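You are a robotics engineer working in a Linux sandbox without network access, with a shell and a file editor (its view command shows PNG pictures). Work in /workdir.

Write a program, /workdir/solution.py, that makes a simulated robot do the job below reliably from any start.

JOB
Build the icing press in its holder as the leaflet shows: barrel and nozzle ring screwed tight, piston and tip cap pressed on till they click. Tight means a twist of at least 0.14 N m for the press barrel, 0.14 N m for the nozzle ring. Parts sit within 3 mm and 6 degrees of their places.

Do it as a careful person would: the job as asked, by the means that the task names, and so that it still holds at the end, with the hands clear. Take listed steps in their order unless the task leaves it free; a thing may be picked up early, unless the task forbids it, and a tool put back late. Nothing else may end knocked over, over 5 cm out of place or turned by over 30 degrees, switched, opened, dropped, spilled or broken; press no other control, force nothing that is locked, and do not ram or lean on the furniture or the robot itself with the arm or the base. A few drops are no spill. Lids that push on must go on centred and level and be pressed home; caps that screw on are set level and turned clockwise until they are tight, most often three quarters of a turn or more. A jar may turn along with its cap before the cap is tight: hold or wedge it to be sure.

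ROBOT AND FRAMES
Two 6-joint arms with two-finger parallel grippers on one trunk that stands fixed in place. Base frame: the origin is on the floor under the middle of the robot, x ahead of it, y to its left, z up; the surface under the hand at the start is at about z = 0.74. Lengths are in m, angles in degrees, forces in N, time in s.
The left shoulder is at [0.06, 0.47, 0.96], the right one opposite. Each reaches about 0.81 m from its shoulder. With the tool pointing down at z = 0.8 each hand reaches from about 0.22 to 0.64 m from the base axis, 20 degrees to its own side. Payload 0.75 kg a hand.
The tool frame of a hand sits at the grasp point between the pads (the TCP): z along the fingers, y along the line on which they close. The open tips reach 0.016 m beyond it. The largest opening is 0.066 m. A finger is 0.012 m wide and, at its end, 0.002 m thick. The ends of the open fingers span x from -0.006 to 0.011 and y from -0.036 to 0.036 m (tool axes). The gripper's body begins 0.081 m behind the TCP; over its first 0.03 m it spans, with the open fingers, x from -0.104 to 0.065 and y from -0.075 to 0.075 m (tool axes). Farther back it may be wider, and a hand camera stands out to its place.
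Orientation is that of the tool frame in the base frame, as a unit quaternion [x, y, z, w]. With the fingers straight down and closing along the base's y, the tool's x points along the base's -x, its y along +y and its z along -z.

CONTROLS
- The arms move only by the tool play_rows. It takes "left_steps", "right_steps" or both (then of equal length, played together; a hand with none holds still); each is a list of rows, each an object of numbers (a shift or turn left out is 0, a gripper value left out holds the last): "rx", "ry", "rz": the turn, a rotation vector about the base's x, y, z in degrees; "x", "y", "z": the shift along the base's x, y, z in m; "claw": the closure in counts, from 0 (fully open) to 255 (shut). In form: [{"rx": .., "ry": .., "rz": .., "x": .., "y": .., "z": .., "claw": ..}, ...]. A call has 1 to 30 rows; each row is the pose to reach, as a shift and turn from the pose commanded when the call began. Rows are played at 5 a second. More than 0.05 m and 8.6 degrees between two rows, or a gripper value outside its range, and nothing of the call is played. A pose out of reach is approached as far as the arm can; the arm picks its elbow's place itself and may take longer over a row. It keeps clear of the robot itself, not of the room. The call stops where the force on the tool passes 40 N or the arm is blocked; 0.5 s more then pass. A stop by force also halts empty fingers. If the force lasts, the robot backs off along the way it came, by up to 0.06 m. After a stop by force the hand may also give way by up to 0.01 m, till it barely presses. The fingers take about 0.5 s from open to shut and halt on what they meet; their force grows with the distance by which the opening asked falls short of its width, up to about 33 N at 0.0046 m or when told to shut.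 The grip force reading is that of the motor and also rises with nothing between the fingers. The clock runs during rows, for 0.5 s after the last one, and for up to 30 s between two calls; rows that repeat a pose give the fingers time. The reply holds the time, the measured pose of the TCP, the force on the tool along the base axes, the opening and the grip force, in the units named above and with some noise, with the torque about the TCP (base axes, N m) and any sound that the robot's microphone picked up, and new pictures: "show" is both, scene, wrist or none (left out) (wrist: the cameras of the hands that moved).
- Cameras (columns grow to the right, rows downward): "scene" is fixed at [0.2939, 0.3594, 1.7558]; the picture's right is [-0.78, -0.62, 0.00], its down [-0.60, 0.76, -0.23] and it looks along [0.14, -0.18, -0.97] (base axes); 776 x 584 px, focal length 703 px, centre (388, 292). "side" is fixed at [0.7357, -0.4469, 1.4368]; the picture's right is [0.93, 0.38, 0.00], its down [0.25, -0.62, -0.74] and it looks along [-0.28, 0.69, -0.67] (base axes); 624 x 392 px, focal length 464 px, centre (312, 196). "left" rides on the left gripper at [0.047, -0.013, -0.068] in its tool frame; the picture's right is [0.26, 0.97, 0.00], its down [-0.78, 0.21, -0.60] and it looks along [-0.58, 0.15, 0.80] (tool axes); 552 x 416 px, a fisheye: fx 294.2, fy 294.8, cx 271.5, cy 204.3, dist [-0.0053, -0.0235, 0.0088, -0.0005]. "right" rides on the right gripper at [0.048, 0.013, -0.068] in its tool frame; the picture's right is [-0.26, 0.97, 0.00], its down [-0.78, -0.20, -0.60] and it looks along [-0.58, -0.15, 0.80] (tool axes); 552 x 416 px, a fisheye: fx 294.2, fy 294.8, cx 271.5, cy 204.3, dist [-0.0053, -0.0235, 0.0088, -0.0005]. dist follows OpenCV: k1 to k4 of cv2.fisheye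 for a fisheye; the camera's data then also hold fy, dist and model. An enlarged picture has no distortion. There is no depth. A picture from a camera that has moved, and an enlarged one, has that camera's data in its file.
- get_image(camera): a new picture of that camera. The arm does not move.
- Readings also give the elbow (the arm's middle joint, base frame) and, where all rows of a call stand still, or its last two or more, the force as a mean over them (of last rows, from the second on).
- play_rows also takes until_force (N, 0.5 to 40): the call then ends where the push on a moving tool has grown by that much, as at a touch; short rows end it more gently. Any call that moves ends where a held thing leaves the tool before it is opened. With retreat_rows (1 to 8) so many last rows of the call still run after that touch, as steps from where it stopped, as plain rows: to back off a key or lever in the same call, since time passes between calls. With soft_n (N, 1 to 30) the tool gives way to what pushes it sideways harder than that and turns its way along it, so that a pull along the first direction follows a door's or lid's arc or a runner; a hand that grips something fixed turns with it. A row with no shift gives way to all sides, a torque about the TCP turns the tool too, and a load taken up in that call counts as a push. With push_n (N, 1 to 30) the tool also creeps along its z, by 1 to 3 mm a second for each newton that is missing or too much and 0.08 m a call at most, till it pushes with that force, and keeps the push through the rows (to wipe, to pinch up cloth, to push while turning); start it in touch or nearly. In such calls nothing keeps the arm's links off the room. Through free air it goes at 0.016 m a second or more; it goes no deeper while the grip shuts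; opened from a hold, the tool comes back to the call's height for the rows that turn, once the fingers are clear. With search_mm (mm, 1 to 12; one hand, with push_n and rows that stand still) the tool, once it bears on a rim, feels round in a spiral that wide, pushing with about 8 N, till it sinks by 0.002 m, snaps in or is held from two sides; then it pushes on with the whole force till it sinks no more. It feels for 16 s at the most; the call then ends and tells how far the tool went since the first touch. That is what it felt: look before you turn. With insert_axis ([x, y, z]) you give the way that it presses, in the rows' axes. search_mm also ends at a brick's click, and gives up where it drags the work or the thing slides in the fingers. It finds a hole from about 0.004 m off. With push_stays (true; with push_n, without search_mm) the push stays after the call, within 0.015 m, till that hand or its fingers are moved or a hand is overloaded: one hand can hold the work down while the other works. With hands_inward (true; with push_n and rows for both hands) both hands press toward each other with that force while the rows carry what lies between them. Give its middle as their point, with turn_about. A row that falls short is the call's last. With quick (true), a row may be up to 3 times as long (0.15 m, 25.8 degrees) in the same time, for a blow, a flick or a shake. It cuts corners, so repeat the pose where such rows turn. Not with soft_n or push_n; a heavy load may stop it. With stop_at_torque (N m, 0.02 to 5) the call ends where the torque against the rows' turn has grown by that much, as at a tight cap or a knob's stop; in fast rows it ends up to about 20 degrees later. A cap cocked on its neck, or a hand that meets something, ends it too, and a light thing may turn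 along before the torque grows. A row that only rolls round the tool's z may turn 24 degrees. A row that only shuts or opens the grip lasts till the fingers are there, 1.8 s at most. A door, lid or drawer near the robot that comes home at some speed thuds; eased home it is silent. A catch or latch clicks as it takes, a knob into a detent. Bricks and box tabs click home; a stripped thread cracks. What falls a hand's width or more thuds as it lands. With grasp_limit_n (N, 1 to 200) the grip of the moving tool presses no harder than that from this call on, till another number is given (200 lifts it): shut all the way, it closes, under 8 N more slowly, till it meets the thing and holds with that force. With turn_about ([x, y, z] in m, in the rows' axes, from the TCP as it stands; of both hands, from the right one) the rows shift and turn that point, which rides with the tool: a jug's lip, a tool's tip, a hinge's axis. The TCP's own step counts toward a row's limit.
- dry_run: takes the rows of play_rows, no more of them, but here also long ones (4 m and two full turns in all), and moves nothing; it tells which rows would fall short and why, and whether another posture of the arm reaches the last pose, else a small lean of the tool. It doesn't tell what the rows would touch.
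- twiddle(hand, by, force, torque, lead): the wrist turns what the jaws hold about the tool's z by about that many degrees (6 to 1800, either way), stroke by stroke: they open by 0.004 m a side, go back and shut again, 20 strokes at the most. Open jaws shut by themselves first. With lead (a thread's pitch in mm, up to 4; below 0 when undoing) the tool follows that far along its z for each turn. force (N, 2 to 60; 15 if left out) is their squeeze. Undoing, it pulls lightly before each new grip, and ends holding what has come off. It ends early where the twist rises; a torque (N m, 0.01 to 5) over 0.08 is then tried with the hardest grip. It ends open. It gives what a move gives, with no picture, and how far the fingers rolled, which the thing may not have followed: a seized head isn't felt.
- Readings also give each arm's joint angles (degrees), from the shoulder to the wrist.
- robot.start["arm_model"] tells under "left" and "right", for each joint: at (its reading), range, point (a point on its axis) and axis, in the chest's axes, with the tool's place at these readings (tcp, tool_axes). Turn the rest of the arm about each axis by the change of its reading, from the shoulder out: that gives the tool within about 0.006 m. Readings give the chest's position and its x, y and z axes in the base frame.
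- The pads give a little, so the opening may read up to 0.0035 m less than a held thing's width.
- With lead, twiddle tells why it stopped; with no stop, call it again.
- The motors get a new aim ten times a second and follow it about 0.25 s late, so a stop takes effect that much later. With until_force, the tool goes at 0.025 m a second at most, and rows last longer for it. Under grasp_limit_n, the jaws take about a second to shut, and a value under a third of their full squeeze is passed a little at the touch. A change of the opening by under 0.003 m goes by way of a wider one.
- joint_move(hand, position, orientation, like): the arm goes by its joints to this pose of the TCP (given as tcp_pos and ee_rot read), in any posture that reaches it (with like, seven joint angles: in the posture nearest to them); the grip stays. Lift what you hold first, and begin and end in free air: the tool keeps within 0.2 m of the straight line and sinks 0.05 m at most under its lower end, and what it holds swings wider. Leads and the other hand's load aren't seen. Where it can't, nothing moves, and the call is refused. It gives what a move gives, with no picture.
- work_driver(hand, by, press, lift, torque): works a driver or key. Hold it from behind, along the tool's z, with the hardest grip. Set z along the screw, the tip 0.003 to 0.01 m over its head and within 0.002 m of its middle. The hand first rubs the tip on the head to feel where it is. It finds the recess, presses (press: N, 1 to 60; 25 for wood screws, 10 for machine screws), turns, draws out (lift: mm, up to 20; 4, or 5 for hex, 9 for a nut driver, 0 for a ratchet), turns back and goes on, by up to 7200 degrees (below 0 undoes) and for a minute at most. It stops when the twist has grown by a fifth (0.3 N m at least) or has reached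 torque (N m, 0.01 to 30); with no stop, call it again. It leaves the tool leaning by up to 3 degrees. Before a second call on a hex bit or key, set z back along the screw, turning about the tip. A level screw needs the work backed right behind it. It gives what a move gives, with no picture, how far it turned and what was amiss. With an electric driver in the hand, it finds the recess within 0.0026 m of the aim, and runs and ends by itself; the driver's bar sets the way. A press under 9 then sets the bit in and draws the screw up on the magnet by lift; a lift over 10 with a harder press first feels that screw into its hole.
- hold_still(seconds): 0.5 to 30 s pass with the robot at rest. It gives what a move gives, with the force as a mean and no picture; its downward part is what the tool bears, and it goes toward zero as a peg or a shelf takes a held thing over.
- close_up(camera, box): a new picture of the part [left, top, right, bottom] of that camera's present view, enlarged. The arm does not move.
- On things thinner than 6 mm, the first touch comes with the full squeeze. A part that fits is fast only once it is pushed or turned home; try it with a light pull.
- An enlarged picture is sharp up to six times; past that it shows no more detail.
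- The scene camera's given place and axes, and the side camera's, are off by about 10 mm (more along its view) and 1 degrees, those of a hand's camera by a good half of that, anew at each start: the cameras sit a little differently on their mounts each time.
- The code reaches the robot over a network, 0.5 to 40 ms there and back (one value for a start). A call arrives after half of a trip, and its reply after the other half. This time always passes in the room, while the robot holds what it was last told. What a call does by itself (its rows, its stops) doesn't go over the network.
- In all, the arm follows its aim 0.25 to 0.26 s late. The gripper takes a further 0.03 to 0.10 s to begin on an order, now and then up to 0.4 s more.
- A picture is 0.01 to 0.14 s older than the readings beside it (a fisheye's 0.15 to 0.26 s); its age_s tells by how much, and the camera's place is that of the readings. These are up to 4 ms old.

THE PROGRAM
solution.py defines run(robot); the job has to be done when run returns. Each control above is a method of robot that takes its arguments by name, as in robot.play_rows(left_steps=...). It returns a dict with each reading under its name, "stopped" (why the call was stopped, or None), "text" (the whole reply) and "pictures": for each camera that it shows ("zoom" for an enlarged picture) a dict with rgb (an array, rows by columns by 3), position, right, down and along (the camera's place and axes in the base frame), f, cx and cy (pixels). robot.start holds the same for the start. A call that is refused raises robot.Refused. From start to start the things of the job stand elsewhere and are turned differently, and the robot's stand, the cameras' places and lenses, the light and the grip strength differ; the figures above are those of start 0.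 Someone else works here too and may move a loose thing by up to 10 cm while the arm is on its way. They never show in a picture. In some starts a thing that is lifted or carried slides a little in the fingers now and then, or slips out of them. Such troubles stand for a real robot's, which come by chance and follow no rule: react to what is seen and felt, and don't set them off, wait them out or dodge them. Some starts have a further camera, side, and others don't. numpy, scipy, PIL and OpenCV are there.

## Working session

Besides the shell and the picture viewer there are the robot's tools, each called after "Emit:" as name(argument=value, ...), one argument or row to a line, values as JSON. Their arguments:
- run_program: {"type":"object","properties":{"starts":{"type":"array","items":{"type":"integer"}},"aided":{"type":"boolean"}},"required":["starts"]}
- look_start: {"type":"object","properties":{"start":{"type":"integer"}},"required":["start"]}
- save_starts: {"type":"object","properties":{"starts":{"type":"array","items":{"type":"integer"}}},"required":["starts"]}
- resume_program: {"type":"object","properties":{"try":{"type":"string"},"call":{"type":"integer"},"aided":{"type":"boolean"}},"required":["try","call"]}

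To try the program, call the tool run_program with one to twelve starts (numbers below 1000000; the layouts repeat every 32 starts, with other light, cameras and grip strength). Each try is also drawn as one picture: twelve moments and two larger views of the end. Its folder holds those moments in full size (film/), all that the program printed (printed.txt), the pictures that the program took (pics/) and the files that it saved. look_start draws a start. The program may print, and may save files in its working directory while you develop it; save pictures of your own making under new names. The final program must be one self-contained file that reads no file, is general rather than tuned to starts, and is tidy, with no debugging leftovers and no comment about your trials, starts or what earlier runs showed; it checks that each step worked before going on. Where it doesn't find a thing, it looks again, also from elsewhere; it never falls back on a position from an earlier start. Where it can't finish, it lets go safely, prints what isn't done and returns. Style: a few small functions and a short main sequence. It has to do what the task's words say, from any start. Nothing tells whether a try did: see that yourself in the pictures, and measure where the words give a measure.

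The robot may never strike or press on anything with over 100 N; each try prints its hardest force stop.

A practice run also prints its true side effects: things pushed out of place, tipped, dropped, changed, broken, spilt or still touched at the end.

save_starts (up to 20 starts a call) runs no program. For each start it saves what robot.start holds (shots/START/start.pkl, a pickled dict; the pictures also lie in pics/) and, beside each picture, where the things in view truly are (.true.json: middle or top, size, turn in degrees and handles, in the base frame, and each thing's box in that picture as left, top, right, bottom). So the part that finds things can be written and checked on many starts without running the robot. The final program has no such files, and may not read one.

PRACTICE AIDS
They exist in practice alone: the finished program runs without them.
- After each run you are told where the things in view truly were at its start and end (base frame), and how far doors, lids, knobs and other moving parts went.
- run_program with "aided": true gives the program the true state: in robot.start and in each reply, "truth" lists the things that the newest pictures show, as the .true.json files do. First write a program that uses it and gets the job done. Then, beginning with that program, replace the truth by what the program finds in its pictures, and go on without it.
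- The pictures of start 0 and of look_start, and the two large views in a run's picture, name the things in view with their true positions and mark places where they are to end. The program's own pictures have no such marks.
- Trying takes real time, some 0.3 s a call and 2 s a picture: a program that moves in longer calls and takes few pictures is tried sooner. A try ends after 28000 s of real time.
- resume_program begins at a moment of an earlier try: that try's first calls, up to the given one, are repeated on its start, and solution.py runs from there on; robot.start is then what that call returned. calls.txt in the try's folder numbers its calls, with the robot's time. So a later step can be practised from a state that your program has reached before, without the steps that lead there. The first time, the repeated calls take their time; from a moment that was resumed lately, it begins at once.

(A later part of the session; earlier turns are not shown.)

```bash
cd /workdir; ls; wc -l src/*.py; cat mk
```

```text
__pycache__
dev
lg
mk
pics
runs
shots
sm
solution.py
src
start0
view
  198 src/a_geometry.py
   60 src/b_things.py
  238 src/c_vision.py
  215 src/d_arm.py
  169 src/e_bench.py
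  237 src/f_plan.py
  154 src/g_survey.py
  325 src/h_steps.py
 1596 total
#!/bin/bash
# mk [extra files]: concatenates src + dev hooks + extras into solution.py
cd /workdir; cat src/*.py dev/hooks.py "$@" > solution.py; python -m py_compile solution.py
```

```bash
cd /workdir; cat src/a_geometry.py src/b_things.py
```

```text
import contextlib
import itertools
from collections import namedtuple

import cv2
import numpy as np
from numpy.linalg import inv, norm
from scipy.linalg import block_diag
from scipy.spatial import ConvexHull
from scipy.spatial.transform import Rotation

MM, DEG = 1e-3, np.pi / 180
TABLE = 0.74


# ---------------------------------------------------------------- poses and solids

def pose(place=(0, 0, 0), turn=(0, 0, 0)):
    """4x4 pose from a place and a rotation vector."""
    T = np.eye(4)
    T[:3, :3], T[:3, 3] = cv2.Rodrigues(np.array(turn, float))[0], place
    return T


def twist(T):
    """Place and rotation vector of a pose."""
    return np.r_[T[:3, 3], Rotation.from_matrix(T[:3, :3]).as_rotvec()]


def up(height):
    return pose((0, 0, height))


def yawed(angle):
    return pose(turn=(0, 0, angle))


def pitched(angle):
    return pose(turn=(0, angle, 0))


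def upright(T):
    return pose(T[:3, 3], (0, 0, np.arctan2(T[1, 0], T[0, 0])))


def apply(T, points):
    return np.asarray(points, float) @ T[:3, :3].T + T[:3, 3]


def unit(v):
    return v / (norm(v, axis=-1, keepdims=True) + 1e-12)


def dot(a, b):
    return (a * b).sum(-1)


def wrap(angle, period=2 * np.pi):
    return (angle + period / 2) % period - period / 2


def round_axis(radius, height, angles):
    return np.stack(np.broadcast_arrays(radius * np.cos(angles), radius * np.sin(angles), height), -1)


class Solid:
    """Samples along a solid's edges: corner, tangent, the two faces' normals, fillet, and whether it juts out.

    An edge whose fillet is given below 0 shows only where it lies on the outline.
    """

    def __init__(self, edges):
        columns = zip(*(np.broadcast_arrays(*edge) for edge in edges))
        self.corner, self.tangent, self.first, self.second, fillet, juts = map(np.vstack, columns)
        self.fillet, self.creased, self.juts = abs(fillet[:, :1]), fillet[:, 0] >= 0, juts[:, 0]
        self.middle = (self.corner.min(0) + self.corner.max(0)) / 2
        self.radius = norm(self.corner - self.middle, axis=1).max() + 3 * MM

    def contour(self, eye):
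        """Rows of point, tangent, a point just outside, blur (0 on the outline) and whether it faces the eye."""
        ray, middle = self.corner - eye, self.first + self.second
        facing = (dot(self.first, ray) < 0).astype(int) + (dot(self.second, ray) < 0)
        across = unit(np.cross(self.tangent, ray))
        side = np.where(dot(across, middle) < 0, -1, 1)[:, None]
        outward = np.where((facing == 1)[:, None], side * across, unit(middle * [1, 1, 0.6]))
        point = self.corner + self.fillet * (outward - middle / (1 + dot(self.first, self.second))[:, None])
        blur = (facing == 2) * (0.15 * MM + 0.25 * self.fillet[:, 0])
        shows = (facing == 1) & self.juts | (facing == 2) & self.creased
        return np.c_[point, side * self.tangent, self.corner + 0.25 * MM * outward, blur, shows]


class Lathe(Solid):
    """A solid of revolution. The profile (radius, height, fillet in mm) runs up the outside, then inward."""

    def __init__(self, *profile):
        profile = np.array(profile, float) * MM
        self.knots = profile[:, :2]
        self.steps = np.diff(self.knots, axis=0)
        self.normals = unit(self.steps[:, ::-1] * [1, -1])
        edges = []
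        for (r, z, fillet), a, b in zip(profile[1:], self.normals, self.normals[1:]):
            phi = np.linspace(0, 2 * np.pi, 16 if r < 9 * MM else 48, endpoint=False)
            edges.append((round_axis(r, z, phi), round_axis(1, 0, phi + np.pi / 2), round_axis(*a, phi),
                          round_axis(*b, phi), fillet, a[0] * b[1] > a[1] * b[0]))
        super().__init__(edges)
        self.wall = np.array([[*(knot + share * step), *normal]
                              for knot, step, normal in zip(self.knots, self.steps, self.normals) if normal[0] > 0.8
                              for share in np.linspace(0, 1, 2 + int(norm(step) / (2.3 * MM)))[1:-1]])

    def contour(self, eye):
        r, z, nr, nz = np.tile(self.wall, (2, 1)).T
        side = np.repeat([1, -1], len(self.wall))
        cosine = (nr * r + nz * (z - eye[2])) / (nr * norm(eye[:2]) + 1e-9)
        phi = np.arctan2(eye[1], eye[0]) + side * np.arccos(cosine.clip(-1, 1))
        point = round_axis(r, z, phi)
        limb = np.c_[point, -side[:, None] * round_axis(-nz, nr, phi), point + 0.25 * MM * round_axis(nr, nz, phi),
                     0 * r, abs(cosine) < 1]
        return np.vstack([super().contour(eye), limb])

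    def hides(self, points, eye):
        """Whether the line from each point to the eye crosses the surface."""
        p, d = points[:, None], (eye - points)[:, None]
        (r, z), (dr, dz) = self.knots[:-1].T, self.steps.T + 1e-7
        base, slope = r * dz + dr * (p[..., 2] - z), dr * d[..., 2]
        a = dz ** 2 * dot(d[..., :2], d[..., :2]) - slope ** 2
        b = dz ** 2 * dot(p[..., :2], d[..., :2]) - base * slope
        c = dz ** 2 * dot(p[..., :2], p[..., :2]) - base ** 2
        with np.errstate(all="ignore"):
            t = (-b + np.multiply.outer([1, -1], np.sqrt(b * b - a * c))) / a
            share = (p[..., 2] + t * d[..., 2] - z) / dz
        return ((t > 0) & (t < 1) & (share > 0) & (share < 1)).any((0, 2))


class Block(Solid):
    """A convex solid from its corners (mm)."""

    def __init__(self, corners, fillet=0.0):
        hull = ConvexHull(np.array(list(corners), float) * MM)
        self.planes, edges = hull.equations, []
        for (i, k), j in np.ndenumerate(hull.neighbors):
            first, second = self.planes[[i, j], :3]
            if i < j and first @ second < 0.985:
                a, b = hull.points[np.delete(hull.simplices[i], k)]
                count = 2 + int(1.9 * np.sqrt(norm(b - a) / MM) - 2.5)
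                edges.append((np.linspace(a, b, max(count, 2))[1:-1], unit(b - a), first, second, fillet * MM, True))
        super().__init__(edges)

    def heights(self, points):
        """How far each point lies outside each face."""
        return points @ self.planes[:, :3].T + self.planes[:, 3]

    def hides(self, points, eye):
        rate = (eye - points) @ self.planes[:, :3].T + 1e-12
        t = -self.heights(points) / rate
        return np.where(rate < 0, t, 0).max(1).clip(0) < np.where(rate > 0, t, 1).min(1).clip(None, 1)


class Star(Solid):
    """A level eight-pointed edge (mm) whose wall faces outward (1) or inward (-1)."""

    def __init__(self, radius, wave, height, wall):
        phi = np.arange(32) * np.pi / 16
        corner = round_axis(radius + wave * np.cos(8 * phi), height, phi) * MM
        tangent = unit(np.roll(corner, -1, 0) - np.roll(corner, 1, 0))
        super().__init__([(corner, tangent, np.cross(tangent, (0, 0, wall)), (0, 0, 1), 0, True)])

    def hides(self, points, eye):
        return np.zeros(len(points), bool)


def box(xs, ys, zs, fillet=0.0):
    return Block(itertools.product(xs, ys, zs), fillet)


class Frame:
    """A pose that rides on a parent frame, with the solids that stand in it."""

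    def __init__(self, local, parent=None, solids=(), name=""):
        self.local, self.parent, self.solids, self.name = local, parent, solids, name
        self.doubt, self.in_sight, self.seen, self.home, self.fell = None, 0, 0.0, None, False

    @property
    def T(self):
        return self.parent.T @ self.local if self.parent else self.local

    @property
    def place(self):
        return self.T[:3, 3]

    @property
    def stands(self):
        return self.T[2, 2] > 0.7

    def put(self, T, parent=None):
        self.local, self.parent = inv(parent.T) @ T if parent else T, parent

    def rides_on(self, other):
        return self is other or bool(self.parent and self.parent.rides_on(other))


# ---------------------------------------------------------------- the things of the job

SOFT = -0.01
SOLIDS = {
    "holder": [box((-80, 80), (-55, 55), (1.9, 23.65), 2.8),
               Lathe((21.4, 23.7, 0), (21.4, 28.4, -0.5), (17.85, 28.4, -0.5), (17.85, 23.7, 0)),
               *(box((44.05 * s, 60.05 * s), (-15.9, 15.9), (21, 55.85), 1.6) for s in (1, -1)),
               *(Block([(s * x, t * y, z) for x in (44.05, 60.05) for y, z in ((7.8, 54), (16.1, 54), (16.1, 68), (10.2, 68))], -1)
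                 for s in (1, -1) for t in (1, -1))],
    "plunger": [Lathe((0, 0.9, 0), (17, 0.9, 0), (17, 16.2, 1.3), (4, 16.2, SOFT), (4, 95.5, SOFT), (2.8, 98, 0), (0, 98, 0))],
    "head": [Lathe((4.4, 0, 0), (25.9, 0, SOFT), (27, 1.1, 0), (27, 9, 0), (26, 10, SOFT), (20.5, 10, SOFT), (20.5, 18.5, 0),
                   (19.1, 20, SOFT), (5.9, 20, SOFT), (4.4, 18.6, 0), (4.4, 0, 0)),
             box((-64, 64), (-8, 8), (0.5, 9), 1.9)],
    "piston": [Lathe((0, 9, 0), (4.4, 9, SOFT), (4.4, 0, 0.5), (18.55, 0, SOFT), (19.55, 1, 0), (19.55, 8.1, 0),
                     (13.55, 8.1, 0), (13.55, 16, SOFT), (12.05, 20, 0), (0, 20, 0))],
    "seal": [Lathe((14.3, 4, 0), (14.3, 1.2, 0), (20.3, 1.2, 0), (20.3, 6.8, 0), (19.1, 8, SOFT), (15.5, 8, SOFT),
                   (14.3, 6.8, 0), (14.3, 4, 0))],
    "barrel": [Lathe((0, 80, 0), (22, 80, SOFT), (22, 0, 0.5), (25.9, 0, SOFT), (27, 1.15, 0), (27, 13.3, 0), (26, 14.4, SOFT), (23.95, 14.4, 0), (23.95, 83.4, SOFT),
                     (25, 83.4, 0), (25, 89.2, 0), (24.1, 90.1, SOFT), (16.5, 90.1, SOFT), (16.5, 101.2, 0),
                     (15.7, 102, SOFT), (12.55, 102, SOFT), (12.55, 105.2, 0), (11.7, 106, SOFT), (9.7, 106, SOFT),
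                     (8.9, 105.2, 0), (8.9, 90, SOFT), (0, 90, 0))],
    "nozzle": [Lathe((0, 12, 0), (13, 12, SOFT), (13, 0, 0.5), (15.5, 0, SOFT), (16.25, 0.75, 0), (16.25, 3.8, 0.8), (14.3, 3.8, SOFT), (14.3, 11.2, SOFT),
                     (6.55, 40, 0)), Star(5.9, 0.78, 40.1, 1), Star(4.93, 0.65, 40.1, -1)],
    "ring": [Lathe((18, 8, 0), (18, 0, 0.5), (21.15, 0, SOFT), (22.1, 0.95, 0), (22.1, 18.05, 0.6), (14.8, 18.05, 0.5), (14.8, 15.85, 0),
                   (18, 15.85, SOFT), (18, 8, 0))],
    "cap": [Lathe((0, 17, 0), (10.6, 17, 0.5), (10.6, 0, 0.5), (12.1, 0, SOFT), (13, 0.9, 0), (13, 19.9, 1.4), (0, 19.9, 0))],
}
CLUTTER = {
    "leaflet": [Block([(x, y, z) for y in (-210, 210) for x, z in ((-96, 3), (-92, 0), (55, 265), (59, 262))], SOFT)],
    "biscuit tin": [Lathe((0, 0, 0), (98, 0, 0), (98, 71, SOFT), (101, 71, 0), (101, 87, 0), (0, 87, 0))],
    "cake tin": [Lathe((0, 0, 0), (101, 0, 0), (104, 75, 0), (99, 75, 0), (98, 3, 0), (0, 3, 0))],
}
HEIGHT = {name: max(solid.corner[:, 2].max() for solid in solids) for name, solids in (SOLIDS | CLUTTER).items()}

# In the leaflet's order: width and height at which the fingertips take it, what it sits on, how high, and how it is made fast.
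Part = namedtuple("Part", "name width grip base seat fastening")
PARTS = {name: Part(name, width * MM, grip * MM, base, seat * MM, fastening) for name, width, grip, base, seat, fastening in (
    ("plunger", 8, 72, "holder", 24, None),
    ("head", 41, 12, "holder", 56, None),
    ("piston", 27, 10, "plunger", 89, "press"),
    ("seal", 40.6, 2, "piston", 9, None),
    ("barrel", 48, 72, "head", 10, "screw"),
    ("nozzle", 28.6, 5.5, "barrel", 102, None),
    ("ring", 44.2, 4, "barrel", 91, "screw"),
    ("cap", 26, 4, "nozzle", 25, "press"))}

# A part that has fallen over: width and height at which it is pinched, by how many degrees the fingers may be askew,
# a tilt from which it rights itself, and the tilts at which it comes to rest.
Fallen = namedtuple("Fallen", "width grip skew tilts")
FALLEN = {name: Fallen(width * MM, grip * MM, skew, np.array(tilts) * DEG) for name, width, grip, skew, *tilts in (
    ("plunger", 8, 50, 45, 15, 99),
    ("head", 54, 5, 30, 70, 180),
    ("piston", 39, 4.5, 30, 35, 122, 180),
    ("seal", 40.6, 4, 30, 30, 90),
    ("barrel", 48, 60, 15, 8, 92),
    ("nozzle", 31.5, 7, 45, 20, 105),
    ("ring", 44.2, 9, 30, 15, 90, 180),
    ("cap", 26, 10, 30, 15, 90, 180))}
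```

```bash
cd /workdir; cat src/c_vision.py
```

```text
# ---------------------------------------------------------------- pictures and edge fitting

class View:
    """A picture together with the frame of the camera that took it."""

    def __init__(self, picture, camera):
        self.camera, self.rgb, self.along = camera, picture["rgb"], np.array(picture["along"])
        self.lab = cv2.cvtColor(self.rgb.astype(np.float32) / 255, cv2.COLOR_RGB2Lab)
        self.focal = np.array([picture["f"], picture.get("fy", picture["f"])])
        self.centre = np.array([picture["cx"], picture["cy"]]) - 0.5
        self.fisheye = picture["dist"] if picture.get("model") == "fisheye" else None
        self.size = np.array(self.lab.shape[1::-1])

    def project(self, points):
        p = apply(inv(self.camera.T), points)
        if self.fisheye is None:
            return self.centre + self.focal * p[..., :2] / np.maximum(p[..., 2:], 1e-4)
        angle = np.arctan2(norm(p[..., :2], axis=-1, keepdims=True), p[..., 2:])
        bend = np.polyval([*self.fisheye[::-1], 1], np.minimum(angle, 1.5) ** 2)
        return self.centre + self.focal * unit(p[..., :2]) * angle * bend

    def ray(self, pixel):
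        """Direction in the room of a pixel."""
        flat = (np.asarray(pixel) - self.centre) / self.focal
        if self.fisheye is not None:
            angle = norm(flat)
            for _ in range(5):
                angle = norm(flat) / np.polyval([*self.fisheye[::-1], 1], angle ** 2)
            flat = unit(flat) * np.tan(angle)
        return self.camera.T[:3, :3] @ unit(np.r_[flat, 1])

    def on_level(self, pixel, height):
        eye, ray = self.camera.T[:3, 3], self.ray(pixel)
        return eye + ray * (height - eye[2]) / min(ray[2], -0.02)

    def shows(self, pixels):
        inside = ((pixels > 3) & (pixels < self.size - 4)).all(-1)
        return inside if self.fisheye is None else inside & (norm((pixels - self.centre) / self.focal, axis=-1) < 1)

    def scale(self, points):
        """Pixels per metre at these points."""
        return self.focal[0] / norm(points - self.camera.T[:3, 3], axis=-1)


def hidden(points, eye, bodies):
    mask = np.zeros(len(points), bool)
    rays = unit(points - eye)
    for body in bodies:
        T = body.T
        for solid in body.solids:
            middle = apply(T, solid.middle) - eye
            near = middle @ middle - (rays @ middle) ** 2 < solid.radius ** 2
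            if near.any():
                mask[near] |= solid.hides(apply(inv(T), points[near]), apply(inv(T), eye))
    return mask


class Trace:
    """The edges of one body that a view should show, and the picture's edges found near them."""

    def __init__(self, view, body, others=()):
        self.view, self.body = view, body
        eye = view.camera.T[:3, 3]
        rows = np.vstack([solid.contour(apply(inv(body.T), eye)) for solid in body.solids])
        keep = np.flatnonzero((rows[:, 10] > 0) & view.shows(view.project(apply(body.T, rows[:, :3]))))
        self.keep = keep[~hidden(apply(body.T, rows[keep, 6:9]), eye, {body, *others})]
        self.points, self.tangents, self.blur = rows[self.keep, :3], rows[self.keep, 3:6], rows[self.keep, 9]
        self.pixels = self.now()
        along = unit(view.project(apply(body.T, self.points + 0.1 * MM * self.tangents)) - self.pixels)
        self.normals = along[:, ::-1] * [1, -1]
        self.scale = view.scale(apply(body.T, self.points))

    def now(self):
        return self.view.project(apply(self.body.T, self.points))

    def measure(self, reach):
        """Finds the picture's edges within reach (m) across each sample: their offsets (px) and clearness."""
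        scale = np.median(self.scale)
        step = max(reach * scale / 12, 0.6)
        smooth = cv2.GaussianBlur(self.view.lab, (0, 0), max(0.6 * step, 0.7, 0.2 * MM * scale))
        across = self.pixels[:, None] + (step * np.arange(-14, 15))[:, None] * self.normals[:, None]
        along = (self.normals[:, ::-1] * [1, -1])[:, None] * max(0.25 * MM * scale, 0.7)
        strip = np.mean([cv2.remap(smooth, (across + k * along).astype(np.float32), None, cv2.INTER_LINEAR,
                                   borderMode=cv2.BORDER_REPLICATE) for k in range(-2, 3)], 0)
        slope = norm(strip[:, 2:] - strip[:, :-2], axis=-1) / min(step, 1) * max(0.2 * MM * scale, 1)
        before, peak, after = slope[:, :-2], slope[:, 1:-1], slope[:, 2:]
        grain = 0.3 + 3 * np.quantile(slope, 0.3)
        is_edge = (peak > before) & (peak >= after) & (peak > grain)
        self.offsets = step * (np.arange(-12, 13) + is_edge * (after - before) / (4 * peak - 2 * (before + after) + 1e-9))
        self.clearness = is_edge * peak ** 2 / (peak ** 2 + 3 * grain ** 2) * np.sqrt(peak / (peak.max(1, keepdims=True) + 1e-9))
        return self

    def misfit(self, slack):
        """For each sample, the way (m) to the likeliest edge, and how far that edge is believed."""
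        moved = dot(self.now() - self.pixels, self.normals)
        gaps = (self.offsets - moved[:, None]) / self.scale[:, None]
        belief = self.clearness * np.exp(-0.5 * (gaps / self.spread(slack)[:, None]) ** 2)
        best = np.arange(len(gaps)), belief.argmax(1)
        return gaps[best], belief[best] / (belief[best] + 0.15)

    def spread(self, slack):
        return np.sqrt(slack ** 2 + self.blur ** 2 + (0.6 / self.scale) ** 2)

    def slopes(self, frames):
        """How the samples move across their edges (m) with a small twist of each frame."""
        points = apply(self.body.T, self.points)
        pixels = self.view.project(points)
        pull = np.stack([dot(self.view.project(points + 1e-5 * axis) - pixels, self.normals)
                         for axis in np.eye(3)], 1) / (1e-5 * self.scale[:, None])
        columns = []
        for frame in frames:
            sign, T = self.body.rides_on(frame) - self.view.camera.rides_on(frame), frame.T
            columns += [sign * pull @ T[:3, :3], sign * np.cross(points - T[:3, 3], pull) @ T[:3, :3]]
        return np.hstack(columns)


def doubt(place, turn, T=np.eye(4)):
    """Covariance of a pose, from standard deviations in mm and degrees: along its own axes, or the room's if it is given as T."""
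    R = block_diag(T[:3, :3], T[:3, :3])
    return R.T @ np.diag(np.r_[np.ones(3) * place * MM, np.ones(3) * turn * DEG] + 1e-6) ** 2 @ R


def fit(views, bodies, doubts, others=(), reaches=(3, 1.2), believed=None):
    """Moves the frames in doubts, which are believed to lie about where they are, till the bodies match the views.

    Leaves in each frame its remaining doubt, and in each body how many edge samples were in sight and the share seen.
    """
    frames = list(doubts)
    before = [(believed or {}).get(frame, frame.local) for frame in frames]
    stiffness = block_diag(*(inv(doubts[frame]) for frame in frames))
    for reach in np.array(reaches) * MM:
        traces = [Trace(view, body, [*bodies, *others]) for view in views for body in bodies]
        traces = [trace.measure(reach) for trace in traces if len(trace.points) > 3]
        for slack in reach * np.array([0.5, 0.35, 0.25, 0.18, 0.14, 0.14]):
            drift = np.concatenate([twist(inv(old) @ frame.local) for old, frame in zip(before, frames)])
            normal, pull = stiffness.copy(), -stiffness @ drift
            for trace in traces:
                gaps, belief = trace.misfit(slack)
                slopes, weight = trace.slopes(frames), 0.3 * belief / trace.spread(slack) ** 2
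                normal += slopes.T @ (slopes * weight[:, None])
                pull += slopes.T @ (weight * gaps)
            for frame, step in zip(frames, np.linalg.solve(normal, pull).reshape(-1, 6)):
                frame.local = frame.local @ pose(step[:3], step[3:])
    for i, frame in enumerate(frames):
        frame.doubt = inv(normal)[6 * i:6 * i + 6, 6 * i:6 * i + 6]
    for body in bodies:
        belief = np.concatenate([[]] + [trace.misfit(reach / 6)[1] for trace in traces if trace.body is body])
        body.in_sight, body.seen = len(belief), (belief > 0.5).sum() / (len(belief) + 8)


def refit(views, body, believed, leeway, others):
    """Fits one body afresh from several first guesses within its leeway, and keeps the best match."""
    size = np.r_[1, 1, 1, [body.solids[0].radius] * 3]
    spans, axes = np.linalg.eigh(leeway * np.outer(size, size))
    steps = [sign * np.sqrt(span) * axis / size for span, axis in zip(spans, axes.T) if span > MM ** 2 for sign in (1.2, -1.2)]
    guesses = [(believed, (2, 1.2)), (believed, (12, 7, 4, 2, 1.2))] + [(believed @ pose(s[:3], s[3:]), (4, 2, 1.2)) for s in steps]
    results = [(body.seen + 0.02, body.local)]
    for body.local, reaches in guesses:
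        fit(views, [body], {body: leeway}, others, reaches, {body: believed})
        results.append((body.seen, body.local))
    body.seen, body.local = max(results, key=lambda result: result[0])


def reverse(views, body, others):
    """Turns a body end for end if one of its ends is in view and more of its edges are seen that way. Tells whether it did."""
    if abs(body.T[:3, 2] @ unit(body.place - views[0].camera.place)) < 0.35:
        return False
    for height in (2 * FALLEN[body.name].grip, HEIGHT[body.name]):
        twin = Frame(body.T @ up(height) @ pitched(np.pi), None, body.solids)
        fit(views, [twin], {twin: doubt(2, 2)}, [other for other in others if other is not body], (5, 3, 1.2))
        gain = (twin.seen - 0.4) * twin.in_sight - (body.seen - 0.4) * body.in_sight
        if twin.seen > 0.55 and gain > (0 if twin.stands else 20):
            body.put(twin.T)
            return True
    return False


class EdgeMap:
    """A view's edges at a coarse grain (px), sorted by direction, for sliding outlines over."""

    def __init__(self, view, grain, mask=None):
        self.grain = max(grain, 1)
        small = cv2.resize(cv2.GaussianBlur(view.lab, (0, 0), 0.6 * self.grain), None,
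                           fx=1 / self.grain, fy=1 / self.grain, interpolation=cv2.INTER_LINEAR)
        gx, gy = cv2.Sobel(small, -1, 1, 0) / 4, cv2.Sobel(small, -1, 0, 1) / 4
        across = np.array([norm(gx * np.cos(a) + gy * np.sin(a), axis=-1) for a in np.arange(12) * 15 * DEG])
        strongest = across.max(0)
        level = 2 + 1.5 * cv2.GaussianBlur(strongest, (0, 0), 3)
        self.maps = ((across - 1.5 * np.roll(across, 6, 0)).clip(0) / (strongest + level)).astype(np.float32)
        if mask is not None:
            self.maps *= cv2.resize(mask, small.shape[1::-1])

    def slide(self, traces, reach):
        """The best score of the traces' outline within reach (px), and the shift (px) that gives it."""
        cells = np.rint((np.vstack([t.pixels for t in traces]) + 0.5) / self.grain - 0.5).astype(int)
        normals = np.vstack([t.normals for t in traces])
        turns = np.rint(np.arctan2(normals[:, 1], normals[:, 0]) / (15 * DEG)).astype(int) % 12
        n, (_, height, width) = int(reach / self.grain) + 1, self.maps.shape
        total = np.zeros((2 * n + 1, 2 * n + 1), np.float32)
        for (x, y), turn in zip(cells.tolist(), turns.tolist()):
            x0, y0, x1, y1 = max(x - n, 0), max(y - n, 0), min(x + n + 1, width), min(y + n + 1, height)
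            total[y0 - y + n:y1 - y + n, x0 - x + n:x1 - x + n] += self.maps[turn, y0:y1, x0:x1]
        _, score, _, best = cv2.minMaxLoc(total)
        return score / (len(cells) + 10), (np.array(best) - n) * self.grain


def slide_body(view, body, starts, reach, grain, mask=None, others=()):
    """Score and pose of the body's best match at the same height and within reach (m) of each pose, best first."""
    edges, results = EdgeMap(view, grain * np.median([view.scale(start[:3, 3]) for start in starts]), mask), []
    for start in starts:
        trace = Trace(view, Frame(start, None, body.solids), others)
        if len(trace.points):
            middle = apply(start, trace.points.mean(0))
            score, shift = edges.slide([trace], reach * view.scale(middle))
            results.append((score, pose(view.on_level(view.project(middle) + shift, middle[2]) - middle) @ start))
    return sorted(results, key=lambda result: -result[0])


def slide_camera(view, carrier, bodies, others, reach, grain, rolls=(0,)):
    """Turns the frame that carries the camera, by up to reach (rad), till the bodies match best."""
    start, eye, middle = carrier.T, view.camera.T[:3, 3], np.mean([body.T[:3, 3] for body in bodies], 0)
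    edges, results = EdgeMap(view, grain * view.scale(middle)), []
    for roll in rolls:
        carrier.put(pose(eye, roll * unit(middle - eye)) @ pose(-eye) @ start)
        score, shift = edges.slide([Trace(view, body, [*bodies, *others]) for body in bodies], reach * view.focal[0])
        turn = np.cross(view.ray(view.project(middle) + shift), unit(middle - eye))
        results.append((score, pose(eye, turn) @ pose(-eye) @ carrier.T))
    score, best = max(results, key=lambda result: result[0])
    carrier.put(best)
    return score


def camera_pose(picture):
    T = pose(picture["position"])
    T[:3, :3] = Rotation.from_matrix(np.c_[picture["right"], picture["down"], picture["along"]]).as_matrix()
    return T
```

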